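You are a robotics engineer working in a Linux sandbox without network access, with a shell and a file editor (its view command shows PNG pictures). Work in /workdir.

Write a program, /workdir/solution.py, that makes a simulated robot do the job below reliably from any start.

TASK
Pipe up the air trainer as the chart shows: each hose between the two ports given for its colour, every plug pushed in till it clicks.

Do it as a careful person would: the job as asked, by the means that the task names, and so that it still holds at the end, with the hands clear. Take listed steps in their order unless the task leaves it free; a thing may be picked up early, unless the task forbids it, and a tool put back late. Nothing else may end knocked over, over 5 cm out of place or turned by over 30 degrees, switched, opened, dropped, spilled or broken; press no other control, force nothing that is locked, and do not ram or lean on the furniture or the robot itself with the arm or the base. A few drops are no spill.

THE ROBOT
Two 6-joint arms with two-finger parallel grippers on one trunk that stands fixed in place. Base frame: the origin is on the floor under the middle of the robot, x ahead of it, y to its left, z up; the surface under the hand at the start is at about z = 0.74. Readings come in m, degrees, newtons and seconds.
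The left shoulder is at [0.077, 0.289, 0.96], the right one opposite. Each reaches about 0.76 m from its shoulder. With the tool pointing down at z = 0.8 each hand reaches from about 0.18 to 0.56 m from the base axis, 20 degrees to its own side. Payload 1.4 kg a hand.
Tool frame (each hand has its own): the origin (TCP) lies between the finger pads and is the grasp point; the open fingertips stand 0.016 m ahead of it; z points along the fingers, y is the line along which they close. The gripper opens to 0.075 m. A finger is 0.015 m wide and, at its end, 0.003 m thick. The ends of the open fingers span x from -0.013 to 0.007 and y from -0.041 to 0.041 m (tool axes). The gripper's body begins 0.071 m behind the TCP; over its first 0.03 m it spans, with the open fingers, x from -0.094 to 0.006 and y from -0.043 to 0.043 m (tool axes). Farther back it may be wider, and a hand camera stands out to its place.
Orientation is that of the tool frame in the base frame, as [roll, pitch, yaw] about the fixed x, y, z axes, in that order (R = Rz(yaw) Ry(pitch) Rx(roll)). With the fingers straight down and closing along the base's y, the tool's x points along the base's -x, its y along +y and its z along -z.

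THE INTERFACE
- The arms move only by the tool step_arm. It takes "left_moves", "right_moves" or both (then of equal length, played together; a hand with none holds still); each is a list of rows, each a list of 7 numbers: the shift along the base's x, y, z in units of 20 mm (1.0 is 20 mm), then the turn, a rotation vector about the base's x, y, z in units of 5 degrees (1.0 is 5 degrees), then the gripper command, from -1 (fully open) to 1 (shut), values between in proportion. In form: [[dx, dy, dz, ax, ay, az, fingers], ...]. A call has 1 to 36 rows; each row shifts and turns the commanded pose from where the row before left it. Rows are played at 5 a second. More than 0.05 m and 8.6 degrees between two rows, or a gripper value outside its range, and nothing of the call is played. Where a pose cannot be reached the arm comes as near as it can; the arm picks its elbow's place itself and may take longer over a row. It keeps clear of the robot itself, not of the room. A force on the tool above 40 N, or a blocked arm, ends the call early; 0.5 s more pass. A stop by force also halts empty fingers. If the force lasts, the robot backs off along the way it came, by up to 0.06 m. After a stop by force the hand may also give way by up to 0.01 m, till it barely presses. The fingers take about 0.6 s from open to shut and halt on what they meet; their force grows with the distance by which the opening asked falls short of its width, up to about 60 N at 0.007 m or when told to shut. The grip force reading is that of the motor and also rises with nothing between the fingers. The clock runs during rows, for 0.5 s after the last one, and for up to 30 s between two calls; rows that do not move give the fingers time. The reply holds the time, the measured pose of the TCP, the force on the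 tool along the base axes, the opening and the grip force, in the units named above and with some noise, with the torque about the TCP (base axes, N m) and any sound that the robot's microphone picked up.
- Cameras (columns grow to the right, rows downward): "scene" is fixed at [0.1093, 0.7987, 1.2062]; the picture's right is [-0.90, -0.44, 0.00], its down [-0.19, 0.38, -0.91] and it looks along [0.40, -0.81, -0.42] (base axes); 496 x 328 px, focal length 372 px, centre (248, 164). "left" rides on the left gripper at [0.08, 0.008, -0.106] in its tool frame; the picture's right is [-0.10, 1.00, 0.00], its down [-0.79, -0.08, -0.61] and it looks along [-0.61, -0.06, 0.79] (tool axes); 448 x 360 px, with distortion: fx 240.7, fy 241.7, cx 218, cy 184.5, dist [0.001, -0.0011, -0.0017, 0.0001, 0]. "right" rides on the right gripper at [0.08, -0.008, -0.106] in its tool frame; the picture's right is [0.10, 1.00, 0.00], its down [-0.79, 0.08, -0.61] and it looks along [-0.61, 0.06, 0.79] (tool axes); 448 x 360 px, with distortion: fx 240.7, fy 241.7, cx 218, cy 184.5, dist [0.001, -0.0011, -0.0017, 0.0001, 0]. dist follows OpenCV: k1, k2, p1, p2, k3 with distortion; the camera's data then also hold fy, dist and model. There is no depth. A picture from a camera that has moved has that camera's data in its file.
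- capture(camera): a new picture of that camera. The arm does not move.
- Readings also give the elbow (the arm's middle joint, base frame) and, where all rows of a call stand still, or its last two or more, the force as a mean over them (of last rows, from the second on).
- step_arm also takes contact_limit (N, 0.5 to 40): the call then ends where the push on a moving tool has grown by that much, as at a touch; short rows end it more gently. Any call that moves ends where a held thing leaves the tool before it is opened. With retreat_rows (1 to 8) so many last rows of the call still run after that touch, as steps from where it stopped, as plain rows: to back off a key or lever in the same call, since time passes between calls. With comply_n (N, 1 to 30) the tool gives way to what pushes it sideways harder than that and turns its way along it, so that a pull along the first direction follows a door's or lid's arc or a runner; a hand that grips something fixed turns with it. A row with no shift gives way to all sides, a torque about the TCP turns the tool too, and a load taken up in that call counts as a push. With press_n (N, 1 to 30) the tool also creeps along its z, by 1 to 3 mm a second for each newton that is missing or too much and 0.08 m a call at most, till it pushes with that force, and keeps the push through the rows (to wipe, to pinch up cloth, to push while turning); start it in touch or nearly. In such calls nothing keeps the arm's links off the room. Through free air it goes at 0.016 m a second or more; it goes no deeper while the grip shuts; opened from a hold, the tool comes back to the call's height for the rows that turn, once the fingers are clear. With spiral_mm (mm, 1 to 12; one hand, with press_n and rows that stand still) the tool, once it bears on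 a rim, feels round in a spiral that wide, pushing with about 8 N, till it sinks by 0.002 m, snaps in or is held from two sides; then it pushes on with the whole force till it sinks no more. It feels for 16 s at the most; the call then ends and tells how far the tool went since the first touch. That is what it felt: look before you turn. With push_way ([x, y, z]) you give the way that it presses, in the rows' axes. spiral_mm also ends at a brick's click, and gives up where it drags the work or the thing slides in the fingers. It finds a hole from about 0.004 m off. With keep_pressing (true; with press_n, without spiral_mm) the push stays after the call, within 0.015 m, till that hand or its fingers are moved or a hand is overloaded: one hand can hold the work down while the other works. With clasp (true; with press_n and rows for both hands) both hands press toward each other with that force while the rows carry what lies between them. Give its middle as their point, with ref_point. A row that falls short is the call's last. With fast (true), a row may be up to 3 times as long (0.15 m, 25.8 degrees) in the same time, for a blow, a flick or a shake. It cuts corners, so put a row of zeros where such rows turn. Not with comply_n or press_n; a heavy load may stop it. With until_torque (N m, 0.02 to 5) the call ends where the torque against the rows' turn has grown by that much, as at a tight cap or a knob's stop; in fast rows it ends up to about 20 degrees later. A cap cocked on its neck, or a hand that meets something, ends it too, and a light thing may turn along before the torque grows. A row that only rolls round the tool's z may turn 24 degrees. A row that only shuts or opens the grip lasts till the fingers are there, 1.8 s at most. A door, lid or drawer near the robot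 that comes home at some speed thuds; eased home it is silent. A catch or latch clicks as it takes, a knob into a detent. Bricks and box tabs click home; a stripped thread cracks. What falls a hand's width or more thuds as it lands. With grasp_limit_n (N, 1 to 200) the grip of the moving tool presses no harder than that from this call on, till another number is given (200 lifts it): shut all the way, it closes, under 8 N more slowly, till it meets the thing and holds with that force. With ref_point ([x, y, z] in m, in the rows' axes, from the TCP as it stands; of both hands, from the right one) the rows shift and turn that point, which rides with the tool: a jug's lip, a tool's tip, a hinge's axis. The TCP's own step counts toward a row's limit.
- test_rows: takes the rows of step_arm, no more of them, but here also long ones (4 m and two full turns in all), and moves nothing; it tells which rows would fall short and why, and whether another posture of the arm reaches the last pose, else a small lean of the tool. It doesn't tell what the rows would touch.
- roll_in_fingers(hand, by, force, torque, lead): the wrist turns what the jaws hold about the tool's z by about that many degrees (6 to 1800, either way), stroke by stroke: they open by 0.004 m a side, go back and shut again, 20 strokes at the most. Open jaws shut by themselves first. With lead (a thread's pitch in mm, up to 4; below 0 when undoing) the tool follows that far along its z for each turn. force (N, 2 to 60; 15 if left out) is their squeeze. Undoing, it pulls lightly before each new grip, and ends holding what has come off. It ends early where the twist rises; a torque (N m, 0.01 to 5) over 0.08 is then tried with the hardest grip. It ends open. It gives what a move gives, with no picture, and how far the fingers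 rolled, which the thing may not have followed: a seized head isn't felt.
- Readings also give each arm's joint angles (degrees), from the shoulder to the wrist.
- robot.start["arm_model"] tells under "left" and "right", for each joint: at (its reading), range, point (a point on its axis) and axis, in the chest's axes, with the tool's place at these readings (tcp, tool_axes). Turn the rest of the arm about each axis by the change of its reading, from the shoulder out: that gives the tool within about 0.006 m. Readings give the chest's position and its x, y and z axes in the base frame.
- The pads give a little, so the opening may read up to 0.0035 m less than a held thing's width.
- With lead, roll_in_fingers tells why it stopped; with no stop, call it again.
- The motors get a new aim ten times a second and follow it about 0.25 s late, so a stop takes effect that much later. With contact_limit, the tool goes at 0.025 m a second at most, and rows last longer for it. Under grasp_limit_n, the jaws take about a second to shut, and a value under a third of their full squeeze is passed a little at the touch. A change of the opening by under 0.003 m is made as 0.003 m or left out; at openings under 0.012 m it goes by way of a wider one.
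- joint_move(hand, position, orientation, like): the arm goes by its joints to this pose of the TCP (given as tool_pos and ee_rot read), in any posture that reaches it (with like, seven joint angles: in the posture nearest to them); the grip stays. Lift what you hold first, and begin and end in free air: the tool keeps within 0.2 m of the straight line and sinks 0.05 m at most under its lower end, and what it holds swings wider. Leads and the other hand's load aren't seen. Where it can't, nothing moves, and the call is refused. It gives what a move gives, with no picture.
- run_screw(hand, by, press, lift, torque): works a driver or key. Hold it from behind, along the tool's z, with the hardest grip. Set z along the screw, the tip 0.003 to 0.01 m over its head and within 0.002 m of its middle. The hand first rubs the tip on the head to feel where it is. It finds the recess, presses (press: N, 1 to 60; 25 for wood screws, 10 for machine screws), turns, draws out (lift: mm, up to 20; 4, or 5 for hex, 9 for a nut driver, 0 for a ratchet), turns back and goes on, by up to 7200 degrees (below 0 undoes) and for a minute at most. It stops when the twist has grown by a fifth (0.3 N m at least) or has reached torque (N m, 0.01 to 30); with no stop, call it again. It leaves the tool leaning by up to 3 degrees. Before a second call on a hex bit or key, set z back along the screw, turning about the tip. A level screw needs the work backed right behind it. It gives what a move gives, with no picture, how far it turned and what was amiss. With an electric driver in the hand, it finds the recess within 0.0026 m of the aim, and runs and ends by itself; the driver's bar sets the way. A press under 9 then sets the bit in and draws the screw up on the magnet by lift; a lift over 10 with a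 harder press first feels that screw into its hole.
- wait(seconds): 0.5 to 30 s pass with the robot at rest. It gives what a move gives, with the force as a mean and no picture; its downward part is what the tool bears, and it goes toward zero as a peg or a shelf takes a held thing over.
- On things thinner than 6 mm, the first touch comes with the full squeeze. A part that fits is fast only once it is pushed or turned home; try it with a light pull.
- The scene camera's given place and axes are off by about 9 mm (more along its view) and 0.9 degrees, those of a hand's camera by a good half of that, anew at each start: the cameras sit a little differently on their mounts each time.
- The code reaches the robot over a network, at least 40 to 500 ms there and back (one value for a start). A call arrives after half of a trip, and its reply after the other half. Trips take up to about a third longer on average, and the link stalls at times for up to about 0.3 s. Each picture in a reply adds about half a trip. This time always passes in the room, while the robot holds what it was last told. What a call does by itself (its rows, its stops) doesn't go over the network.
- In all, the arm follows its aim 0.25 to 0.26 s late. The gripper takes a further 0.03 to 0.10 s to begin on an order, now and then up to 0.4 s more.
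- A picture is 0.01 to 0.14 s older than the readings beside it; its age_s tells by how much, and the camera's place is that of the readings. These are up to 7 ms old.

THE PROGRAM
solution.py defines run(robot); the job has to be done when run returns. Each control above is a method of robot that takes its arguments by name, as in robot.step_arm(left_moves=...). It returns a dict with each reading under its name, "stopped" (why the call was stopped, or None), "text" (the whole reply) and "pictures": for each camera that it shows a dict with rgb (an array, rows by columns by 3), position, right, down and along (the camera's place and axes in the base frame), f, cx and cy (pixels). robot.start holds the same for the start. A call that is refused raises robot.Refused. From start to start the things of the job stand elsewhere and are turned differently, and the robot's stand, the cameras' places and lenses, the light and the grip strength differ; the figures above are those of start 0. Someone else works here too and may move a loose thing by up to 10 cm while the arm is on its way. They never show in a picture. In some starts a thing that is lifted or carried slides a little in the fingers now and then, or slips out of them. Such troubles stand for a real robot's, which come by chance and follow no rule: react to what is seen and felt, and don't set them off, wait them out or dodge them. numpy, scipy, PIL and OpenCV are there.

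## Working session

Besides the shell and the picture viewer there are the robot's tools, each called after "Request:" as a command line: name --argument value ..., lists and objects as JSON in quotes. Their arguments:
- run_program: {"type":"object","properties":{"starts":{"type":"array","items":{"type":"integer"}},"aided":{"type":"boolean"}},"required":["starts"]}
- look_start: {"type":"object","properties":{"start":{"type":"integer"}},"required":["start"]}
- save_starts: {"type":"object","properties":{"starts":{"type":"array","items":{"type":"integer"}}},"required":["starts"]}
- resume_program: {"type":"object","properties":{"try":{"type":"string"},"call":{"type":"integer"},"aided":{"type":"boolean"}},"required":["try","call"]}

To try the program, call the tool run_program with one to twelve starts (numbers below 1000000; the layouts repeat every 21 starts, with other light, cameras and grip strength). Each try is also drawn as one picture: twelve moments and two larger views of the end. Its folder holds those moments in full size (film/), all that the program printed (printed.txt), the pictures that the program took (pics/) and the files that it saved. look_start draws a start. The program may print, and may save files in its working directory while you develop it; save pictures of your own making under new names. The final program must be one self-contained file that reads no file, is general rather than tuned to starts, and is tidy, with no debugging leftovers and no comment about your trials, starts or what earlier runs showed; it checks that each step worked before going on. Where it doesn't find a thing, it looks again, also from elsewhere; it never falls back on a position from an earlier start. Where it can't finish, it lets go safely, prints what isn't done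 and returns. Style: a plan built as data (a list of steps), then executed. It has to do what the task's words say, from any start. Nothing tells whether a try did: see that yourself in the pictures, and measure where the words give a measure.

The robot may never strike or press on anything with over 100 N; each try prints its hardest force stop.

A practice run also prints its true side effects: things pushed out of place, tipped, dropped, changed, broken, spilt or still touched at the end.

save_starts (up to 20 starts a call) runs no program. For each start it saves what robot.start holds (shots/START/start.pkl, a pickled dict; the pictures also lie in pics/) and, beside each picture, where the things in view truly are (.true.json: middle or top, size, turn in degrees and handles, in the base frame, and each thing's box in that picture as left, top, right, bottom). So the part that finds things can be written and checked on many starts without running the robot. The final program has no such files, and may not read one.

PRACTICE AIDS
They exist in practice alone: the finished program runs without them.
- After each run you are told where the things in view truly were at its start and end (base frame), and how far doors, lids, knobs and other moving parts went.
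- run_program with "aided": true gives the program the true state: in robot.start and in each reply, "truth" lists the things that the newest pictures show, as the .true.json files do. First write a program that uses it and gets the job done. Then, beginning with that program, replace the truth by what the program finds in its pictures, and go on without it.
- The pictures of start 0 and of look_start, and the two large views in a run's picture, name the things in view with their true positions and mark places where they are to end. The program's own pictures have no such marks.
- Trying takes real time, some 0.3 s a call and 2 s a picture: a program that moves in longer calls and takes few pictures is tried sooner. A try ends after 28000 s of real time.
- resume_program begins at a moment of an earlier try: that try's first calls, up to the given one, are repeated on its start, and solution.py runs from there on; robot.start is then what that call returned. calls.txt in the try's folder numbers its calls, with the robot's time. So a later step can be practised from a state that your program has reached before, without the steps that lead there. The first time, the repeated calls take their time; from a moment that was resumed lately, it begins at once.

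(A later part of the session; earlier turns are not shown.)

```bash
cd /workdir && sed -n 1,330p src/g_job.py
```

```text
# ---------------------------------------------------------------- the job

# The chart: each hose's two ports in the order of plugging, with the hand that has the easier way to each.
CHART = {"red": {"main valve PILOT": "left", "button OUT": "right"},
         "blue": {"main valve IN": "right", "supply A": "left"},
         "yellow": {"main valve OUT": "right", "cylinder IN": "left"},
         "green": {"button IN": "right", "supply B": "left"}}
GRASP_GAP = 0.030
REGRASP_GAP = 0.026
HOVER = 0.045  # of the fingertips over a lying plug, for a last look
TRAVEL = 0.22  # height over the table for moves across it
TRIES = 5

Grasp = namedtuple("Grasp", "merit hand plug lean turn")


def hose_length(colour):
    """Between its plugs: the ports' distance and the two bends."""
    return norm(np.subtract(*(PORTS[port] for port in CHART[colour]))) + 0.15


def ready(hand):
    """Whether the hand holds a plug in a way that lets it plug it in."""
    return hand.held is not None and 45 < angle_of(hand.held) < 68


def tilted(R, az, angle):
    """The axes R with their upper side tipped toward the azimuth."""
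    return rotv(heading(az + 90) * np.radians(angle)) @ R


class Job:
    def __init__(self, robot):
        self.rig = Rig(robot)
        self.hands = self.rig.hands
        self.plugged = {}  # the ports that have a plug in them, and whether it has clicked
        self.loose = {colour: [] for colour in CHART}
        self.setbacks = 0

    @property
    def table(self):
        return self.rig.estimate[2]

    def port(self, name):
        return self.rig.board()(PORTS[name])

    def other(self, hand):
        return self.hands[hand is self.hands[0]]

    def hand_for(self, colour, port):
        return self.hands[CHART[colour][port] == "right"]

    def open_ports(self, colour):
        return [port for port in CHART[colour] if port not in self.plugged]

    # ------------------------------------------------------------ room to move

    def clearance(self, pose, gap, apart=None):
        """Least distance from a hand at this pose to the trainer and the plugs, but for one plug or port apart."""
        points, radii = hand_points(gap)
        points = pose(points)
        boxes = np.array(TRAINER.bounds + [PORTS[port] + [[-0.008, -0.008, 0], [0.008, 0.008, 0.07]]
                                           for port in self.plugged if port != apart])
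        local = self.rig.board().inv()(points)[:, None]
        distance = norm(np.maximum(np.maximum(boxes[:, 0] - local, local - boxes[:, 1]), 0)).min(1)
        for plug in sum(self.loose.values(), []):
            if plug is not apart:
                beads = plug(np.outer(np.linspace(0.005, 0.04, 6), UP))
                distance = np.minimum(distance, norm(points[:, None] - beads).min(1) - PLUG_RADIUS)
        return (distance - radii).min()

    def travel(self, hand, pose, gap):
        """Takes an empty hand to a true pose; the other hand makes way first."""
        other = self.other(hand)
        if other.held is None and norm(other.read.p - pose.p) < 0.6:
            self.park(other)
        self.cross(hand, pose, gap)

    def cross(self, hand, pose, gap):
        """Up, across and down; the fingers move only once they are clear."""
        rig, now = self.rig, self.rig.true(hand)
        way = [rig.raised(hand, end, self.table + TRAVEL) for end in (now, pose)] + [pose]
        if now.p[2] < self.table + 0.15:
            lift = now + UP * 0.03
            rig.go({hand: [lift] * bool(rig.joints(hand, lift)[1] > 0) + [way.pop(0)]})
        hand.asked = gap
        rig.go({hand: way})

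    def rise(self, hands):
        """Takes hands that are down among the plugs straight up."""
        now = {hand: self.rig.true(hand) for hand in hands}
        ways = {hand: [self.rig.raised(hand, pose, self.table + 0.17)] for hand, pose in now.items()
                if pose.p[2] < self.table + 0.16 and self.rig.board().inv()(pose.p)[0] > -0.1}
        if ways:
            self.rig.go(ways, 0.6)

    def park(self, hand):
        spot = np.r_[hand.arm.base[:2] + [0.24, 0.06 * hand.outward], self.table + 0.26]
        if norm(self.rig.true(hand).p - spot) > 0.04:
            self.cross(hand, Pose(spot, tool(hand.radial(spot), 20)), 0.02)

    # ------------------------------------------------------------ looking

    def look(self, hand):
        """A picture, which also renews what is known of the loose plugs in it."""
        view = self.rig.look(hand)
        for colour, known in self.loose.items():
            found = [plug for plug in lying_plugs(view, colour, self.table + PLUG_RADIUS) if self.on_table(view, plug)]
            self.loose[colour] = found + [
                plug for plug in known if all(norm(plug.p - new.p) > 0.02 for new in found)
                and not view.shows(view.pixels(view.camera.inv()(plug([[0, 0, 0], [0, 0, 0.06]]))), 15).all()]
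        return view

    def on_table(self, view, plug):
        """Tells a plug on the table from the trainer's coloured parts, the plugs in it and the chart."""
        board = self.rig.board().inv()
        eye, middle = board(view.camera.p), board(plug(MIDDLE))
        way = unit(middle - eye)
        sleeves = np.array([PORTS[port] + UP * z - eye for port in self.plugged for z in (0.01, 0.025, 0.04)] + [UP])
        return (middle[0] < 0.11 and TRAINER.first_hit(eye, way[None])[0] < 0
                and norm(np.cross(sleeves, way)).min() > 0.012)

    def viewpoint(self, hand, spot):
        """A pose from which the hand's camera has this spot of the table in the clear part of its picture."""
        az = hand.radial(spot)
        poses = [Pose(np.r_[spot[:2], self.table + 0.2] - heading(az) * back, tool(az, lean))
                 for back, lean in ((0, 0), (0.02, 5), (0.04, 12), (0.07, 20), (0.11, 28), (0.15, 35))]
        return next((pose for pose in poses if self.rig.joints(hand, pose)[1] > 4), None)

    def search(self, colour):
        """Looks over the table till a plug of that colour is found that a hand can take."""
        board = self.rig.board()
        spots = [board([x, y * side, 0])
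                 for x, y in ((-0.12, 0.36), (0.02, 0.33), (-0.06, 0.5), (-0.22, 0.4), (-0.2, 0.15)) for side in (1, -1)]
        for spot in spots:
            if self.grasps(colour):
                return
            hand = min(self.hands, key=lambda hand: norm(spot - hand.arm.base))
            pose = self.viewpoint(hand, spot)
            if pose:
                self.travel(hand, pose, 0.004)
                self.look(hand)
        if not self.grasps(colour):
            raise Trouble(f"no {colour} plug is to be seen that a hand can take")

    def find_trainer(self):
        rig = self.rig
        for shift in (0.05, -0.05, 0.15, -0.15):
            hand = self.hands[shift < 0]
            spot = np.array([0.46, shift, self.table + 0.22])
            self.travel(hand, Pose(spot, tool(hand.radial(spot) / 2, 22)), 0.004)
            view = rig.capture(hand)
            blobs, _, stats, centres = cv2.connectedComponentsWithStats(np.uint8(tint(view.rgb, "teal") > 0.45))
            guesses = []
            for index in np.argsort(-stats[1:, 4])[:3] + 1:
                ray = view.camera.R @ view.rays(centres[index])
                button = view.camera.p + ray * (self.table + BUTTON[2] - view.camera.p[2]) / ray[2]
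                turns = rotv(np.outer(np.radians([0, -12, 12, -24, 24]), UP))
                guesses += [view.camera.inv() * Pose(button - R @ BUTTON, R) for R in turns if 0.25 < button[0] < 0.7]
            fit = fit_trainer(view, guesses, 12)
            if fit and fit.share > 0.75 and fit.count > 400:
                seen = view.camera * fit.pose
                rig.estimate[[0, 1, 3]] = *seen.p[:2], np.radians(azimuth(seen.R[:, 0]))
                rig.sight(hand, view, fit)
                if view.trainer:
                    return
        raise Trouble("the trainer is not to be seen")

    def calibrate(self, side):
        """Finds the open fingertips in the hand's own picture, over the bare table before the trainer."""
        rig, hand = self.rig, self.hands[side == "right"]
        for y in (0.16, 0.1, 0.22, 0.28):
            spot = np.array([0.3, y * hand.outward, self.table + 0.12])
            self.travel(hand, Pose(spot, tool(hand.radial(spot), -15)), WIDE)
            view = self.look(hand)
            tips = TIP + np.outer([-1, 1], [0, hand.gap / 2 + 0.0015, 0])
            seen = [fingertip(view, near) for near in view.pixels(rig.mount(hand).inv()(tips))]
            if all(tip is not None for tip in seen) and rig.learn(
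                    lambda x: (view.pixels(rig.mount(hand, x).inv()(tips)) - seen).ravel(), np.eye(4) * 0.4 ** 2):
                break
        else:
            raise Trouble(f"the {side} fingertips are not to be seen")
        for x, y, lean in ((-0.06, 0.13, 15), (-0.06, 0.33, 12)):
            spot = rig.board()([x, y * hand.outward, 0.2])
            self.travel(hand, Pose(spot, tool(hand.radial(spot), lean)), 0.004)
            self.look(hand)

    # ------------------------------------------------------------ taking a hose from the table

    def grasp_pose(self, plug, lean, turn):
        """The fingertips on the table astride the sleeve; turn is 0 or 180, for a hand turned end for end."""
        az = azimuth(plug.R[:, 2])
        R = tool(az + turn, lean)
        tcp = plug(MIDDLE) - R @ FINGER_END.mean(0)
        return Pose(np.r_[tcp[:2], self.table - (FINGER_END @ R[2]).min()], R)

    def rate(self, hand, plug, lean, turn):
        """A grasp with its merit, which is above zero where the hand reaches it and has room."""
        pose = self.grasp_pose(plug, lean, turn)
        room = min(self.rig.joints(hand, pose + UP * z)[1] for z in (0, HOVER))
        merit = min(room - 2, 12) / 12
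        if merit > 0:
            merit = min(merit, (self.clearance(pose, GRASP_GAP, plug) - 0.001) / 0.012)
        return Grasp(merit, hand, plug, lean, turn)

    def grasps(self, colour):
        """The ways to take a lying plug of that colour, best first."""
        grasps = [self.rate(hand, plug, lean, turn) for plug in self.loose[colour] for hand in self.hands
                  for lean in (-20, -10, 0, 10, 20, 30) for turn in (0, 180)]
        return sorted((g for g in grasps if g.merit > 0), key=lambda g: g.lean / 100 + g.turn / 200 - g.merit)

    def fetch(self, colour):
        """Gets hold of the hose: from the table, or out of its first port if the other plug was lost."""
        if not self.open_ports(colour) or any(hand.held for hand in self.hands):
            return
        plugged = [port for port in CHART[colour] if port in self.plugged]
        if plugged:
            self.unplug(colour, plugged[0])
        else:
            self.pick_up(colour)

    def pick_up(self, colour):
        self.search(colour)
        rig, (_, hand, known, lean, turn) = self.rig, self.grasps(colour)[0]
        self.travel(hand, self.grasp_pose(known, lean, turn) + UP * HOVER, GRASP_GAP)
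        self.look(hand)
        plug = min(self.loose[colour], key=lambda new: norm(new.p - known.p), default=None)
        if plug is None or norm(plug.p - known.p) > 0.025 or self.rate(hand, plug, lean, turn).merit < -0.15:
            raise Trouble(f"the {colour} plug does not lie as expected")
        pose = self.grasp_pose(plug, lean, turn)
        rig.adjust(hand, pose + UP * 0.018, 0.0015)
        self.touch_down(hand, pose)
        self.loose[colour] = []
        self.close_on(hand, plug, colour)
        now = rig.true(hand)
        spot = np.r_[now.p[:2], self.hang_spot()[2]]
        spot += (hand.arm.base - spot) * [1, 1, 0] * max(0, 1 - 0.4 / norm((spot - hand.arm.base)[:2]))
        high = self.holding_pose(hand, colour, spot, hand.radial(spot))
        rig.go({hand: [rig.raised(hand, now, now.p[2] + 0.04), high]}, 0.4)

    def touch_down(self, hand, pose):
        """Lowers the hand till the fingertips rest on the table, which they should at about this pose."""
        above = np.inf
        for _ in range(7):
            before, above = above, self.rig.true(hand).p[2] - pose.p[2]
            if above < 0.002 or before - 0.0003 < above < 0.008:
                return
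            drops = np.linspace(0, above + 0.006, int(above / 0.004) + 3)[1:]
            self.rig.play({hand: [hand.aim + UP * -drop for drop in drops]}, contact_limit=9)
        raise Trouble("the fingers met something above the table")

    def close_on(self, hand, plug, colour):
        held, opening = squeezed(self.rig.true(hand).inv() * plug), hand.asked
        self.rig.grip(hand, 0)
        if not 0.011 < hand.gap < 0.017:
            self.rig.grip(hand, opening)
            raise Trouble(f"the fingers missed the {colour} plug")
        hand.held = held

    def check_hold(self, hand, view, colour):
        """Puts the held plug's pose right along its axis by the picture."""
        shift = hand.held and sleeve_start(view, self.rig.mount(hand).inv() * hand.held, colour)
        if shift is None:
            self.rig.grip(hand, WIDE)
            raise Trouble(f"the {colour} plug is not in the fingers")
        hand.held += hand.held.R[:, 2] * shift

    # ------------------------------------------------------------ taking a hanging plug

    def hang_spot(self):
        """Where a plug is made to hang: before the trainer, between the hands."""
        return np.array([self.rig.estimate[0] - 0.16, 0, self.table + 0.145])

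    def holding_pose(self, hand, colour, spot=None, az=None):
        """The pose from which the hose's other plug hangs at the spot; the heading differs after each setback.

        A plug held ready stays upright. With any other the hand is rolled, so that the hose leaves it
        sideways and takes no kink.
        """
        spot = (self.hang_spot() if spot is None else spot) + UP * hose_length(colour)
        az = -(65, 80, 50)[self.setbacks % 3] * hand.outward if az is None else az
        if ready(hand):
            return Pose(spot - UP * 0.038 - heading(az) * 0.04, tool(az, 70))
        R = tool(az, 85) @ rotv(UP * np.radians(100 * hand.outward))
        end = spot + UP * 0.006 - heading(azimuth(R @ hand.held.R[:, 2])) * 0.028
        return Pose(end - R @ hand.held(UP * PLUG_LENGTH), R)

    def abreast(self):
        """Both hands side by side, each with its plug."""
        spots = [self.hang_spot() + [0, 0.07 * hand.outward, 0.12] for hand in self.hands]
        return {hand: [Pose(spot, tool(-52 * hand.outward, 60))] for hand, spot in zip(self.hands, spots)}

    def hand_over(self, colour):
        """Gives each hand a plug, held ready for plugging in: each in turn takes the one that hangs from the other."""
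        for _ in range(3):
            if len(self.open_ports(colour)) < 2 or all(map(ready, self.hands)):
                return
            holder = max(self.hands, key=lambda hand: (ready(hand), hand.held is not None))
            taker = self.other(holder)
            if holder.held is None:
                raise Trouble(f"the {colour} hose was dropped")
            if taker.held:
                self.let_hang(holder, taker, colour)
            else:
                if norm(self.rig.true(taker).p - self.hang_spot()) < 0.08:
                    self.circle(taker, -60 * taker.outward)
                self.park(taker)
                self.rise([holder])
                self.rig.go({holder: [self.holding_pose(holder, colour)]}, 0.35)
            self.take_hanging(taker, colour)
        raise Trouble(f"the {colour} plugs cannot be taken the right way")

    def let_hang(self, holder, hand, colour):
        """The holder rises while the hand lowers its plug to where it will hang, and lets go of it there."""
        rig, ways, az = self.rig, self.abreast(), -72 * hand.outward
        R = tool(az, np.clip(angle_of(hand.held), 60, 80))
        ways[holder].append(self.holding_pose(holder, colour))
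        ways[hand].append(Pose(self.hang_spot() + UP * 0.005 - R @ hand.held(MIDDLE), R))
        rig.go(ways, 0.6)
        rig.grip(hand, WIDE)
        rig.go({hand: [rig.true(hand) + heading(az) * -0.05]}, 0.6)

    def circle(self, hand, az):
        """Takes the open hand round the hanging hose, at a distance, till it points toward az."""
        start = azimuth(self.hang_spot() - self.rig.true(hand).p)
        if norm(self.hang_spot() - self.rig.true(hand).p) < 0.06:
            start = azimuth(hand.read.R[:, 2])
        turns = [tool(a, 57) for a in np.linspace(start, az, int(abs(az - start) / 16) + 2)]
        hand.asked = WIDE
```

```bash
cd /workdir && sed -n 330,660p src/g_job.py
```

```text
        hand.asked = WIDE
        self.rig.go({hand: [Pose(self.hang_spot() - R @ [0.018, 0, 0.1], R) for R in turns]})

    def at_rest(self, hand, view, colour):
        """A picture like this one, taken once nothing of that colour swings in it any more."""
        for _ in range(12):
            self.rig.wait(0.5)
            before, view = view, self.rig.capture(hand)
            change = cv2.GaussianBlur(tint(view.rgb, colour) - tint(before.rgb, colour), (0, 0), 2.5)
            if np.abs(change).max() < 0.2:
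                break
            self.rig.wait(1.5)
        return view

    def side_grasp(self, hand, plug, hose):
        """The plug's frame turned with x along the best way to it, and the tool pose for taking it that way.

        The pose is within reach, and the palm stays clear of the hose, which passes through the given point.
        """
        rig, options = self.rig, []
        for az in np.arange(25.0, 101, 5):
            frame = plug_at(plug(MIDDLE), plug.R[:, 2], heading(-az * hand.outward))
            for angle in (54, 58, 62, 66):
                pose = frame * in_fingers(angle, 0.008, 0.036).inv()
                room = min(rig.joints(hand, pose + frame.R[:, 0] * back)[1] for back in (0, -0.05))
                inward = -azimuth(pose.R[:, 2]) * hand.outward
                if room > 4 and inward > 15 and hands_apart(pose, rig.true(self.other(hand))) > 0.025:
                    palm = dot(hose - pose([-0.094, 0, -0.071]), frame.R[:, 0])
                    aside = abs(dot(hose - pose.p, pose.R[:, 1]))
                    options.append((max(0, 0.018 - palm) / 0.003 + max(0, aside - 0.015) / 0.02 + (angle - 54) / 8
                                    + abs(az - 55) / 50 + max(0, 12 - room) / 6, frame, pose))
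        if not options:
            raise Trouble("the hanging plug cannot be reached")
        return min(options, key=lambda option: option[0])[1:]

    def take_hanging(self, hand, colour):
        rig, views = self.rig, []
        for az in (80, 20):
            self.circle(hand, -az * hand.outward)
            views.append(self.at_rest(hand, rig.look(hand), colour))
        plug = next(iter(plugs_near(views, colour, self.hang_spot(), (0.07, 0.07, 0.06))), None)
        if plug is None or plug.R[2, 2] < 0.6:
            raise Trouble(f"the hanging {colour} plug is not to be seen")
        plug, pose = self.side_grasp(hand, plug, hose_at(views, colour, plug([0, 0, 0.07]) + UP * 0.075))
        self.circle(hand, azimuth(plug.R[:, 0]))
        rig.go({hand: [pose + plug.R[:, 0] * -0.045]}, 0.7)
        seen = plug_again(self.at_rest(hand, rig.look(hand), colour), colour, plug)
        if seen is None:
            raise Trouble(f"the hanging {colour} plug has moved")
        rig.adjust(hand, pose + (seen(MIDDLE) - plug(MIDDLE)), 0.002)
        self.close_on(hand, seen, colour)
        self.check_hold(hand, rig.capture(hand), colour)

    # ------------------------------------------------------------ plugging in

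    def approach(self, hand, port):
        """The azimuth from which the hand, with its plug, has most room at this port."""
        options = []
        for az in np.arange(-80.0, 81, 4):
            pose = upright(hand.held, self.port(port) - UP * 0.01, az)
            if min(self.rig.joints(hand, pose + UP * z)[1] for z in (0, 0.1)) > 8 and az * hand.outward < -15:
                free = min(self.clearance(pose + UP * z, GRASP_GAP) for z in (0, 0.03))
                options.append((min(free, 0.014) / 0.014 - abs(az + 40 * hand.outward) / 150, az))
        if not options:
            raise Trouble(f"the {hand.side} hand cannot reach {port}")
        return max(options)[1]

    def standby(self, hand, busy, colour):
        """Where a hand waits with its plug while the other one works at this pose."""
        options = []
        for way in range(100, 181, 10):
            for az in (25, 40, 55):
                tip = busy.p + heading(way * hand.outward) * min(0.2, hose_length(colour) - 0.11) + UP * 0.03
                pose = upright(hand.held, tip, -az * hand.outward)
                if self.rig.joints(hand, pose)[1] > 6:
                    options.append((min(self.clearance(pose + UP * -0.03, 0.02), 0.05)
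                                    + min(hands_apart(pose, busy), 0.07), pose))
        if not options:
            raise Trouble(f"the {hand.side} hand cannot follow")
        return max(options, key=lambda option: option[0])[1]

    def plug_in(self, colour, port):
        """Stands the held plug in its port and lets go of it."""
        if port in self.plugged:
            return
        rig, hand = self.rig, self.hand_for(colour, port)
        other = self.other(hand)
        if not ready(hand):
            raise Trouble(f"the {colour} plug is not held ready")
        az = self.approach(hand, port)
        hover = upright(hand.held, self.port(port) + UP * 0.028 - heading(az) * 0.004, az)
        self.rise(self.hands)
        if other.held:
            ways = self.abreast()
            standby = self.standby(other, hover + UP * -0.02, colour)
            ways[hand] += [hover + UP * 0.11, hover]
            ways[other] += [standby + UP * 0.08, standby]
        else:
            self.park(other)
            ways = {hand: [hover + UP * 0.05, hover]}
        rig.go(ways, 0.6)
        for short in (0.0045, 0.01, -0.001, 0.007):
            for height in (0.008, 0.003):
                self.line_up(hand, colour, self.port(port) + UP * height - heading(az) * short, az)
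            rig.sounds.discard("snap")
            if self.feel_in(hand, port, az) and self.sink(hand, port, az):
                self.plugged[port] = "snap" in rig.sounds
                rig.grip(hand, REGRASP_GAP)
                return
            self.pull_out(hand, port)
            tip = rig.true(hand)(hand.held.p)
            rig.go({hand: [upright(hand.held, np.r_[tip[:2], self.port(port)[2] + 0.02], az)]}, 0.4)
        raise Trouble(f"the {colour} plug did not go into {port}")

    def line_up(self, hand, colour, tip, az):
        """Brings the held plug upright, with its tip to this point."""
        self.check_hold(hand, self.rig.look(hand), colour)
        self.rig.adjust(hand, upright(hand.held, tip, az))

    def tip_offset(self, hand, port):
        """From the port to the held plug's tip, by a new picture."""
        rig, view = self.rig, self.rig.look(hand)
        if view.trainer is None:
            return rig.true(hand)(hand.held.p) - self.port(port)
        return rig.board().R @ (view.trainer.inv()(rig.mount(hand).inv()(hand.held.p)) - PORTS[port])

    def feel_in(self, hand, port, az):
        """Rests the tip on the collar and weaves it forward, while in line, till it drops; tells whether it did."""
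        rig, forward, sideways = self.rig, tool(az, 70)[:, 2], heading(az + 90)
        tip = first = self.tip_offset(hand, port)
        aim = hand.aim + UP * -(tip[2] + 0.001)
        for _ in range(9):
            aside = dot(tip, sideways)
            advance = forward * 0.002 * (abs(aside) < 0.002)
            aim += sideways * -1.1 * aside
            weave = [aim + sideways * w + advance * k / 10
                     for k, w in enumerate(np.array([0, 2.5, 5, 0, -5, 0, 4, 0, -3, 0]) / 1000)]
            aim += advance
            rig.play({hand: [rig.loaded(hand, each, 1) for each in weave]
                     + [rig.loaded(hand, aim, force) for force in (2.5, 4, 4, 2.5, 1)]})
            tip = self.tip_offset(hand, port)
            if tip[2] < -0.0028:
                return norm(tip[:2]) < 0.011
            if dot(tip - first, heading(az)) > 0.009:
                break
        return False

    def push(self, hand, R, force):
        """Pushes the held plug down (below zero: pulls it) with the tool turned to R, then eases off."""
        rig = self.rig
        aim = rig.loaded(hand, Pose(hand.read(hand.held.p) - R @ hand.held.p - UP * 0.002 * np.sign(force), R), force)
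        aims = rig.rows({hand: [hand.arm.inverse(aim)[0]]}, 0.3)[hand]
        rig.play({hand: aims + [aim + R[:, 1] * w for w in (0.004, -0.004, 0)]})
        rig.play(rig.rows({hand: [hand.arm.inverse(Pose(hand.read.p, R))[0]]}, 0.6))

    def sink(self, hand, port, az):
        """Pushes the plug, tilted this way and that, till it is deep enough to stand; tells whether the port has it."""
        rig, level = self.rig, hand.aim.R
        for tilt, force in ((0, 10), (4, 10), (-4, 10), (8, 12), (-8, 12), (0, 16)):
            lowest = Pose(self.port(port) - UP * 0.01, tilted(rotv(UP * np.radians(az)), az, tilt)) * hand.held.inv()
            if tilt < 0 and self.clearance(lowest, GRASP_GAP) < 0:
                continue
            self.push(hand, tilted(level, az, tilt), force)
            if "snap" in rig.sounds:
                return True
            if self.tip_offset(hand, port)[2] < -0.008:
                break
        aim, tips = hand.aim, []
        for shift in (0.01, -0.01):
            rig.play({hand: [aim + heading(az + 90) * shift] * 2})
            tips.append(self.tip_offset(hand, port))
        rig.play({hand: [aim]})
        return norm(tips[0] - tips[1]) < 0.0045 and tips[1][2] < -0.005

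    def pull_out(self, hand, port):
        level = hand.aim.R
        for force in (3, 6, 9, 12, 15, 18, 21, 24, 27, 30, 33):
            if self.tip_offset(hand, port)[2] > -0.002:
                return
            self.push(hand, level, -force)
        raise Trouble(f"the plug does not come out of {port}")

    # ------------------------------------------------------------ plugs that stand in their ports

    def steep_grasp(self, hand, port, wanted):
        """The steepest hold of a plug in this port that the hand reaches, and its azimuth, near the wanted one."""
        options = []
        for az in wanted + np.arange(-40, 41, 8):
            for angle in range(22, 59, 4):
                held = in_fingers(angle, 0.004, 0.039)
                pose = upright(held, self.port(port) - UP * 0.01, az)
                if self.rig.joints(hand, pose)[1] > 10 and self.clearance(pose, REGRASP_GAP, port) > 0.004:
                    options.append((angle + abs(az - wanted) / 4, held, az))
                    break
        if not options:
            raise Trouble(f"the {hand.side} hand cannot reach {port}")
        return min(options, key=lambda option: option[0])[1:]

    def straddle(self, hand, colour, port):
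        """Sets steep, open fingers astride the plug in a port, for they can push harder; gives the plug's pose."""
        rig, now = self.rig, self.rig.true(hand)
        near = norm(now.p - self.port(port)) < 0.05
        held, az = self.steep_grasp(hand, port, azimuth(now.R[:, 2]) if near else -40 * hand.outward)
        pose = upright(held, self.port(port) - UP * 0.01, az)
        if not near:
            self.travel(hand, pose + (UP * 0.05 - heading(az) * 0.03), REGRASP_GAP)
            rig.look(hand)
            rig.adjust(hand, pose + (UP * 0.01 - heading(az) * 0.025), 0.002)
        rig.adjust(hand, pose, 0.002)
        view = rig.look(hand)
        plug = Pose(self.port(port) - UP * 0.01, np.eye(3))
        shift = sleeve_start(view, view.camera.inv() * plug, colour)
        if shift is None:
            del self.plugged[port]
            self.withdraw(hand)
            raise Trouble(f"the {colour} plug is not in {port}")
        plug += UP * shift
        rig.adjust(hand, upright(held, plug.p, az), 0.0015)
        return plug

    def withdraw(self, hand):
        """Takes the open hand off a standing plug."""
        now = self.rig.true(hand)
        back = now + heading(azimuth(now.R[:, 2])) * -0.04
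        self.rig.go({hand: [now + now.R[:, 2] * -0.03, self.rig.raised(hand, back, now.p[2] + 0.11)]}, 0.7)

    def press_home(self, colour, port):
        """Pushes the standing plug till it clicks; it jams unless it is pushed straight, so small tilts are tried."""
        rig, hand = self.rig, self.hand_for(colour, port)
        for force in (24, 30, 34):
            if self.plugged[port]:
                break
            self.close_on(hand, self.straddle(hand, colour, port), colour)
            level, az = hand.aim.R, azimuth(hand.aim.R[:, 2])
            rig.sounds.discard("snap")
            for way, tilt, less in ((0, 0, 8), (0, 0, 0), (0, 3, 0), (90, 3, 0), (-90, 3, 0), (180, 3, 0)):
                self.push(hand, tilted(level, az + way, tilt), force - less)
                if "snap" in rig.sounds:
                    self.plugged[port] = True
                    break
            rig.grip(hand, REGRASP_GAP)
        if norm(rig.true(hand).p - self.port(port)) < 0.05:
            self.withdraw(hand)
        if not self.plugged[port]:
            raise Trouble(f"the {colour} plug did not click in {port}")

    def unplug(self, colour, port):
        hand = self.hand_for(colour, port)
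        self.close_on(hand, self.straddle(hand, colour, port), colour)
        self.pull_out(hand, port)
        del self.plugged[port]
        self.rig.sounds.discard("pop")

    def inspect(self):
        """After a pop, looks at every plug to see which one has come loose."""
        if "pop" not in self.rig.sounds:
            return
        for colour, ports in CHART.items():
            for port in (port for port in ports if self.plugged.get(port)):
                hand = self.hand_for(colour, port)
                plug = self.straddle(hand, colour, port)
                self.plugged[port] = plug.p[2] < self.port(port)[2] - STEM + 0.0015
                self.withdraw(hand)
        self.rig.sounds.discard("pop")

    # ------------------------------------------------------------ letting go

    def open_empty_hands(self):
        """Fingers that have lost their plug must not pinch the hose."""
        for hand in self.hands:
            if hand.held is None and hand.asked == 0:
                self.rig.grip(hand, GRASP_GAP)

    def put_down(self):
        """Lays what the hands still hold on the table before the trainer."""
        self.rise([hand for hand in self.hands if hand.held])
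        spots = {hand: np.r_[self.hang_spot()[0], self.rig.true(hand).p[1], self.table + 0.05]
                 for hand in self.hands if hand.held}
        for hand, spot in spots.items():
            spot[1] = max(spot[1] * hand.outward, 0.07 if len(spots) > 1 else -0.1) * hand.outward
        if spots:
            self.rig.go({hand: [Pose(spot + UP * z, tool(hand.radial(spot), 20)) for z in (0.12, 0)]
                         for hand, spot in spots.items()}, 0.4)
        for hand in spots:
            self.rig.grip(hand, WIDE)
            self.park(hand)

    def clear_hands(self):
        for hand in self.hands:
            self.park(hand)

    def carry_out(self, stage):
        """Goes through the steps, beginning again after trouble; tells whether it got through."""
        for _ in range(TRIES):
            try:
                self.open_empty_hands()
                for name, *arguments in stage:
                    getattr(self, name)(*arguments)
                return True
            except (Trouble, self.rig.robot.Refused) as trouble:
                print(trouble)
                self.setbacks += 1
        return False


# Stages of steps. A step that is done already passes at once, so the second round only mends what is amiss.
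HOSES = [stage for colour, ports in CHART.items() for stage in (
    [("fetch", colour), ("hand_over", colour),
     *((step, colour, port) for port in ports for step in ("plug_in", "press_home"))],
    [("put_down",)])]
PLAN = [[("calibrate", "left")], [("calibrate", "right")], *HOSES, [("inspect",)], *HOSES, [("clear_hands",)]]


def run(robot):
    job = Job(robot)
    if job.carry_out([("find_trainer",)]):
        for stage in PLAN:
            job.carry_out(stage)
    for colour, ports in CHART.items():
        for port in ports:
            if not job.plugged.get(port):
                print(f"not done: the {colour} hose is not clicked into {port}")
```

```bash
cd /workdir && cat src/c_view.py src/d_board.py src/e_plug.py
```

```text
# ---------------------------------------------------------------- pictures

class View:
    """A white-balanced picture from a hand's camera, with its lens."""

    def __init__(self, picture, gap):
        rgb = picture["rgb"].astype(np.float32)
        upper = rgb[:len(rgb) // 2].reshape(-1, 3)
        grey = upper[(upper.mean(1) > 60) & (upper.max(1) < 245) & (np.ptp(upper, axis=1) < 0.45 * upper.mean(1))]
        self.rgb = rgb * np.float32(145 / np.median(grey, axis=0) if len(grey) > 500 else 1)
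        self.size = np.array(rgb.shape[1::-1])
        self.focal = np.array([picture["f"], picture.get("fy", picture["f"])])
        self.centre = np.array([picture["cx"], picture["cy"]])
        self.dist = picture.get("dist", [0] * 5)
        axes = np.array([picture["right"], picture["down"], picture["along"]]).T
        self.stated = Pose(picture["position"], Rotation.from_matrix(axes).as_matrix())
        self.gap = gap

    def _bend(self, xy):
        k1, k2, p1, p2, k3 = self.dist
        x, y = xy[..., 0], xy[..., 1]
        r = x * x + y * y
        radial = r * (k1 + r * (k2 + r * k3))
        return np.stack([x * radial + 2 * p1 * x * y + p2 * (r + 2 * x * x),
                         y * radial + 2 * p2 * x * y + p1 * (r + 2 * y * y)], -1)

    def pixels(self, points):
        """Where points given in the camera's frame show."""
        xy = points[..., :2] / np.maximum(points[..., 2:], 0.005)
        return (xy + self._bend(np.clip(xy, -1.5, 1.5))) * self.focal + self.centre

    def rays(self, uv):
        xy = (np.asarray(uv, float) - self.centre) / self.focal
        return np.concatenate([xy - self._bend(xy), np.ones_like(xy[..., :1])], -1)

    def shows(self, uv, margin=3):
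        """Whether these pixels lie in the picture and not behind the hand's own fingers."""
        x, y = np.moveaxis((uv - self.centre) / self.focal, -1, 0)
        aside = np.abs(x) - self.gap * 3.4
        hidden = (y > -0.15) & (aside < 0.08 + 0.75 * (y + 0.15)) & ((aside > -0.06) | (y > 0.4))
        return np.all((uv > margin) & (uv < self.size - 1 - margin), -1) & ~hidden


def sample(image, uv):
    """The image's values at a two-dimensional array of pixel positions."""
    uv = np.float32(uv)
    return cv2.remap(image, uv[..., 0], uv[..., 1], cv2.INTER_LINEAR)


def box(x0, x1, y0, y1):
    return np.array([[x0, y0], [x1, y0], [x1, y1], [x0, y1]], float)


def disc(x, y, radius, sides=16):
    return heading(np.arange(sides) * 360 / sides)[:, :2] * radius + [x, y]


class Shape:
    """A thing made of upright prisms, whose pose in a camera's frame is found from its outlines.

    A part is (outline, bottom, top in mm, its value in the feature image, whether its edges are looked for).
    """

    def __init__(self, parts, background):
        self.planes, self.bounds, edges = [], [], []
        for index, (outline, z0, z1, _, wanted) in enumerate(parts):
            low, high = (np.c_[outline, np.full(len(outline), z)] / 1000 for z in (z0, z1))
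            sides = unit(np.cross(np.roll(low, -1, 0) - low, UP))
            self.planes.append(np.r_[np.c_[sides, dot(sides, low)], [[0, 0, 1, z1 / 1000], [0, 0, -1, -z0 / 1000]]])
            self.bounds.append([low.min(0), high.max(0)])
            for i in range(len(outline) if wanted else 0):
                for a, b, face in ((low[i - 1], low[i], -UP), (high[i - 1], high[i], UP), (low[i], high[i], sides[i])):
                    n = round(norm(b - a) / (0.0015 if len(outline) > 4 else 0.004))
                    edges += [np.r_[a + (b - a) * (k + 0.5) / n, unit(b - a), sides[i - 1], face, index]
                              for k in range(n)]
        edges = np.array(edges)
        self.points, self.along, self.face1, self.face2 = np.split(edges[:, :12], 4, 1)
        self.part = edges[:, 12].astype(int)
        self.values = np.array([part[3] for part in parts] + [background], float)

    def first_hit(self, origin, rays):
        """Index of the part that each ray meets first, -1 for none."""
        best, hit = np.full(len(rays), np.inf), np.full(len(rays), -1)
        for index, planes in enumerate(self.planes):
            slope = rays @ planes[:, :3].T + 1e-12
            t = (planes[:, 3] - planes[:, :3] @ origin) / slope
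            enter, leave = np.where(slope < 0, t, 0).max(1), np.where(slope > 0, t, np.inf).min(1)
            nearer = (enter < leave) & (enter < best)
            best[nearer], hit[nearer] = enter[nearer], index
        return hit

    def outline(self, view, pose):
        """Visible outline points, their pixels, their outward normals there and the step in value across them."""
        eye, local = pose.inv().p, pose(self.points)
        uv = view.pixels(local)
        rim = dot(self.face1, self.points - eye) * dot(self.face2, self.points - eye) < 0
        keep = np.flatnonzero(rim & (local[:, 2] > 0.03) & view.shows(uv))
        points, uv = self.points[keep], uv[keep]
        normal = unit(view.pixels(pose(points + 1e-4 * self.along[keep])) - uv)[:, ::-1] * [1, -1]
        outward = view.pixels(pose(points + 1e-4 * (self.face1 + self.face2)[keep])) - uv
        normal *= np.sign(dot(normal, outward))[:, None]
        inner, outer = (self.first_hit(eye, view.rays(uv + normal * d) @ pose.R) for d in (-0.7, 1.5))
        step = self.values[outer] - self.values[inner]
        good = (inner == self.part[keep]) & (norm(step) > 50)
        return points[good], uv[good], normal[good], unit(step[good])

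    def search(self, view, image, pose, reach):
        """The few poses, turned about the camera by up to reach pixels, that best lay the outlines on edges."""
        _, uv, normal, step = (a[::2] for a in self.outline(view, pose))
        if len(uv) < 20:
            return []
        smooth = cv2.GaussianBlur(image, (0, 0), 2.0)
        slopes = np.dstack([cv2.Sobel(smooth, cv2.CV_32F, *d) / 8 for d in ((1, 0), (0, 1))])
        slopes /= 6 + norm(slopes)[..., None]
        wanted = np.c_[step * normal[:, :1], step * normal[:, 1:]]
        turns = np.arange(-reach, reach + 1, 3) / view.focal[0]
        grid = np.array([[a, b, c] for a in turns for b in turns for c in np.radians([-5, -2.5, 0, 2.5, 5])])
        score = np.concatenate([dot(sample(slopes, view.pixels(view.rays(uv) @ rotv(-part))), wanted).sum(1)
                                for part in np.array_split(grid, 25)])
        found = []
        for _ in range(3):
            best = grid[score.argmax()]
            found.append(Pose(np.zeros(3), rotv(best)) * pose)
            score[norm((grid - best)[:, :2]) < 0.04] = -np.inf
        return found

    def edges(self, view, image, pose, reach):
        """For each outline point: pixels to the image's nearest edge, its weight, and the pixels per nudge."""
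        points, uv, normal, step = self.outline(view, pose)
        if not len(points):
            return np.zeros((0, 8))
        t = np.arange(-reach - 1.5, reach + 1.6, 0.5)
        profile = dot(np.atleast_3d(sample(image, uv[:, None] + normal[:, None] * t[:, None])), step[:, None])
        slope, t = profile[:, 4:] - profile[:, :-4], t[2:-2]
        peaks = (slope[:, 1:-1] >= slope[:, :-2]) & (slope[:, 1:-1] > slope[:, 2:])
        worth = peaks * np.tanh(slope[:, 1:-1] / 45) * np.exp(-0.5 * (t[1:-1] / reach) ** 2)
        k = worth.argmax(1) + 1
        a, b, c = (slope[np.arange(len(k)), k + d] for d in (-1, 0, 1))
        offset = t[k] + 0.25 * np.clip((c - a) / np.maximum(2 * b - a - c, 1e-6), -1, 1)
        J = [dot(view.pixels(pose.nudged(e * 1e-5)(points)) - uv, normal) / 1e-5 for e in np.eye(6)]
        return np.array([offset, np.where(worth.max(1) > 0.2, np.tanh(b / 45), 0), *J]).T

    def refine(self, sights, pose, spread, reaches):
        """Pulls the outlines onto the edges of each (view, image, camera).

        spread tells how far each of the pose's six freedoms may be off.
        """
        prior, stiffness = pose, np.diag(1 / np.square(spread))
        for reach in reaches:
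            edges = np.vstack([self.edges(view, image, camera.inv() * pose, reach) for view, image, camera in sights])
            if len(edges) < 12:
                return Fit(pose, 0.0, 0, np.diag(np.square(spread)))
            offset, weight, J, move = edges[:, 0], edges[:, 1], edges[:, 2:], np.zeros(6)
            for _ in range(5):
                w = weight / (1 + ((offset - J @ move) / (0.3 * reach)) ** 2) ** 2
                information = J.T * w @ J + stiffness
                move = np.linalg.solve(information, J.T * w @ offset - stiffness @ prior.offset_to(pose))
            pose = pose.nudged(move)
        fits = (np.abs(offset - J @ move) < reach / 2) & (weight > 0.3)
        return Fit(pose, fits.mean(), int(fits.sum()), np.linalg.inv(information))


Fit = namedtuple("Fit", "pose share count covariance")


# ---------------------------------------------------------------- the trainer

# Its own frame: the origin is on the table under the plate's middle, x points to the rear, y to the supply.
PORTS = {name: np.array([x, y, 62]) / 1000 for name, (x, y) in {
    "supply A": (45, 170), "supply B": (-45, 170), "button IN": (-55, 85), "button OUT": (-55, -5),
    "cylinder IN": (-55, -85), "main valve PILOT": (50, 20), "main valve IN": (50, -35),
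    "main valve OUT": (50, -90)}.items()}
BUTTON = np.array([-55, 40, 62]) / 1000


def contrasts(rgb):
    """Brightness, blueness and greenness."""
    return np.float32(rgb) @ np.float32([[0.33, 0.33, 0.33], [-0.7, -0.3, 1.0], [-0.7, 1.0, -0.3]]).T


def trainer_shape():
    black, dark, grey, metal, white = contrasts(np.outer([27, 60, 140, 172, 240], np.ones(3)))
    navy, collar, teal, copper = contrasts([(15, 35, 120), (45, 95, 205), (45, 190, 150), (190, 100, 50)])
    parts = [(box(-100, 100, -225, 225), 0, 18, metal, False),
             (box(-69, -41, -176, -101.5), 24, 50, metal, False),
             (box(-71.5, -38.5, -189.7, -175.5), 18, 51.5, black, True),
             (box(43, 57, -132, -110.5), 31, 45, copper, False),
             (disc(-55, 40, 14.5), 51.5, 60.5, grey, False), (disc(-55, 40, 10), 60.5, 61.8, teal, True),
             (disc(0, 170, 14), 51.5, 58.4, dark, False), (disc(0, 170, 13.2), 58.4, 58.5, white, True)]
    parts += [(box(x - 3.3, x + 3.3, -225, 225), 18, 18.05, dark, True) for x in (-50, 0, 50)]
    for block in ([-77.5, 77.5, 150.4, 189.6], [-73.5, -36.5, -23.5, 103.5],
                  [31.5, 68.5, -110.5, 40.5], [-73.5, -36.5, -101.5, -68.5]):
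        parts += [(box(*np.add(block, [-4, 4, -4, 4])), 18, 25.2, navy, True), (box(*block), 25.2, 51.5, black, True)]
    for x, y, z in np.array(list(PORTS.values())) * 1000:
        parts += [(disc(x, y, 7.8, 8), 51.5, z - 4, dark, False), (disc(x, y, 7.6), z - 4, z, collar, True)]
    return Shape(parts, grey)


TRAINER = trainer_shape()


def fit_trainer(view, guesses, reach):
    """The trainer's pose in the camera's frame, sought near the guesses; None if it does not show well."""
    image = cv2.GaussianBlur(contrasts(view.rgb), (0, 0), 0.6)
    fits = [TRAINER.refine([(view, image, ORIGIN)], pose, [0.03] * 3 + [0.08] * 3, (8, 6, 4, 3, 2, 2))
            for guess in guesses for pose in TRAINER.search(view, image, guess, reach)]
    return max((fit for fit in fits if fit.share > 0.6 and fit.count > 90),
               key=lambda fit: fit.share * fit.count ** 0.5, default=None)


# ---------------------------------------------------------------- the plugs

# A plug's own frame: the origin is at its tip, z runs toward the hose; lying down, x points up.
STEM, SLEEVE_FROM, SLEEVE_TO, PLUG_LENGTH, PLUG_RADIUS = 0.015, 0.022, 0.042, 0.050, 0.007
PLUG = Shape([(disc(0, 0, 7), 15, 22, [0], False), (disc(0, 0, 6.8), 22, 42, [100], True),
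              (disc(0, 0, 3), 42, 50, [100], False)], [0])
MIDDLE = UP * (SLEEVE_FROM + SLEEVE_TO) / 2
HUES = {"red": (3, 105), "yellow": (50, 125), "green": (134, 72), "blue": (-142, 95), "teal": (165, 95)}


def tint(rgb, colour):
    """How much of that colour each pixel has: about 1 on a plug's sleeve, 0 on anything else."""
    hue, strength = HUES[colour]
    chroma = rgb @ np.float32([[0.816, -0.408, -0.408], [0, 0.707, -0.707], [0, 0, 0]]).T @ rotv(UP * np.radians(hue))
    return np.float32(np.clip((chroma[..., 0] - 2 * np.maximum(np.abs(chroma[..., 1]) - 5, 0)) / strength, 0, 1.5))


def plug_at(middle, axis, facing=UP):
    """The frame of a plug with its sleeve's middle here, its hose leaving along the axis and x nearest to facing."""
    y = unit(np.cross(axis, facing) + [0, 1e-9, 0])
    return Pose(middle - axis * MIDDLE[2], np.c_[np.cross(y, axis), y, axis])


def in_fingers(angle, ahead, along):
    """The pose of a held plug in the tool frame.

    Its axis makes that angle with the fingers and passes so far ahead of the TCP, so far along from its tip.
    """
    R = tool(0, angle).T
    return Pose(R @ [ahead, 0, -along], R)


def angle_of(held):
    return np.degrees(np.arctan2(-held.R[0, 2], -held.R[2, 2]))


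def squeezed(held):
    """Where a plug between the fingers comes to lie when they shut."""
    R = tool(0, angle_of(held)).T
    return Pose(held(MIDDLE) * [1, 0, 1] - R @ MIDDLE, R)


def upright(held, tip, az):
    """The tool pose, pointing toward az, that holds the plug upright with its tip here."""
    return Pose(tip, rotv(UP * np.radians(az))) * held.inv()


def fit_plug(views, colour, guess, share):
    """The plug's pose near the guess, if that share of its outline shows."""
    spread = [0.008, 0.008, 0.008, 0.3, 0.3, 0.001] if len(views) > 1 else [0.0002, 0.01, 0.01, 0.3, 0.005, 0.001]
    sights = [(view, cv2.GaussianBlur(tint(view.rgb, colour), (0, 0), 0.6) * 150, view.camera) for view in views]
    fit = PLUG.refine(sights, guess, spread, (5, 4, 3, 2.5, 2.5))
    return fit.pose if fit.share > share and fit.count > 16 * len(views) else None


def coloured(view, colour):
    """A function that tells for a grid of points how surely that colour shows there."""
    mask, camera = np.clip(2 * tint(view.rgb, colour) - 0.4, 0, 1), view.camera.inv()

    def at(points):
        local = camera(points.reshape(len(points), -1, 3))
        return (sample(mask, view.pixels(local)) * (norm(local) < 0.6)).reshape(points.shape[:-1])
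    return at


def lattice(*span):
    return np.stack(np.meshgrid(*(np.arange(-s, s + 1e-6, 0.002) for s in span), indexing="ij"), -1)


def find_plugs(views, colour, grid, axes, facing=UP, share=0.5):
    """The plugs of that colour that all views agree on, with sleeves on the grid; clearest first.

    For a single view the grid is a plane, square to facing, in which the plugs are taken to lie.
    """
    masks = [coloured(view, colour) for view in views]
    blobs = ndimage.gaussian_filter(np.min([mask(grid) for mask in masks], 0), 1.75)
    # (along, across, weight): coloured sleeve and hose, nothing coloured beside them or on the metal end
    marks = np.array([(s, w, 1 / 9) for s in (-7, 0, 7) for w in (-4, 0, 4)] + [(s, 0, 1 / 8) for s in (13, 17)]
                     + [(s, w, -1 / 8) for s in (-7, 0, 7) for w in (-11, 11)] + [(16, w, -1 / 8) for w in (-7, 7)]
                     + [(s, w, -1 / 8) for s in (-14, -18) for w in (-3, 0, 3)])
    shifts = np.arange(-0.008, 0.009, 0.002)[:, None, None] * axes
    guesses = []
    for middle in grid[(blobs == ndimage.maximum_filter(blobs, 7)) & (blobs > 0.55)][:200]:
        score = 0
        for view, mask in zip(views, masks):
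            across = unit(np.cross(axes, middle - view.camera.p))
            pattern = (marks[:, :1] * axes[:, None] + marks[:, 1:2] * across[:, None]) / 1000
            score = score + mask(middle + shifts[:, :, None] + pattern) @ marks[:, 2] / len(views)
        best = np.exp(25 * (score - score.max()))
        axis = unit(best.sum(0) @ axes)
        guesses.append((score.max(), plug_at(middle + np.tensordot(best, shifts) / best.sum(), axis, facing)))
    found = []
    for score, guess in sorted(guesses, key=lambda pair: -pair[0])[:6]:
        plug = fit_plug(views, colour, guess, share) if score > 0.55 else None
        if plug and all(norm(plug(MIDDLE) - other(MIDDLE)) > 0.01 for other in found):
            found.append(plug)
    return found


def hose_at(views, colour, guess):
    """Where the hose passes through the level of the guess."""
    grid = guess + lattice(0.05, 0.05, 0)
    seen = np.min([coloured(view, colour)(grid) for view in views], 0)
    seen = ndimage.gaussian_filter(seen, 1) + 0.1 - 1.5 * norm(grid - guess)
    return grid.reshape(-1, 3)[seen.argmax()]


def lying_plugs(view, colour, height):
    """The plugs whose axes lie level at that height."""
    grid = np.r_[view.camera.p[:2], height] + lattice(0.4, 0.4, 0)
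    return find_plugs([view], colour, grid, heading(np.arange(0, 360, 6.0)), share=0.65)


def plugs_near(views, colour, centre, span):
    """The plugs that hang or lie in any way near the centre, from two or more views."""
    rise = np.linspace(-0.5, 1, 500)
    axes = heading(np.arange(len(rise)) * 137.508) * np.sqrt(1 - rise ** 2)[:, None] + np.outer(rise, UP)
    return find_plugs(views, colour, centre + lattice(*span), axes)


def plug_again(view, colour, plug):
    """A known plug as it shows in a picture taken along its x, or None."""
    found = find_plugs([view], colour, plug(MIDDLE + lattice(0, 0.02, 0.02)), plug.R[:, 2][None], plug.R[:, 0])
    return next(iter(found), None)


def sleeve_start(view, plug, colour):
    """How far along its axis a plug lies from this pose in the camera's frame; None if no such plug shows."""
    side = unit(plug.inv().p * [1, 1, 0])
    along = np.arange(-0.014, 0.014, 0.00025)
    points = (side * PLUG_RADIUS + np.outer(along + SLEEVE_FROM, UP)
              + np.array([-0.002, 0, 0.002])[:, None, None] * np.cross(UP, side))
    profile = sample(tint(view.rgb, colour), view.pixels(plug(points))).mean(0)
    profile = np.minimum(profile, np.percentile(profile, 85))
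    rise = np.convolve(np.pad(profile, 12, "edge"), np.r_[np.ones(12), 0, -np.ones(12)] / 12, "valid")
    return along[rise.argmax()] if rise.max() > 0.15 else None


def fingertip(view, near):
    """Pixel of the dark fingertip near this one, if it stands against a plain, light ground."""
    x, y = np.round(near).astype(int) - 22
    patch = cv2.resize(view.rgb[y:y + 45, x:x + 45].max(2), None, fx=4, fy=4, interpolation=cv2.INTER_CUBIC)
    dark, light = np.percentile(patch[-20:], 8), np.median(patch[:80])
    labels = cv2.connectedComponents(np.uint8(patch < (dark + light) / 2))[1]
    finger = labels == np.bincount(labels[-1], minlength=2)[1:].argmax() + 1
    rows, columns = np.nonzero(finger)
    if light < dark + 40 or not len(rows) or not 8 < rows.min() < 150:
        return None
    top = rows.min()
    if not (10 < finger[top + 10].sum() < 45 and finger[top + 28].sum() < 75):
        return None
    return (np.array([columns[rows < top + 12].mean(), top]) + 0.5) / 4 - 0.5 + [x, y]
```

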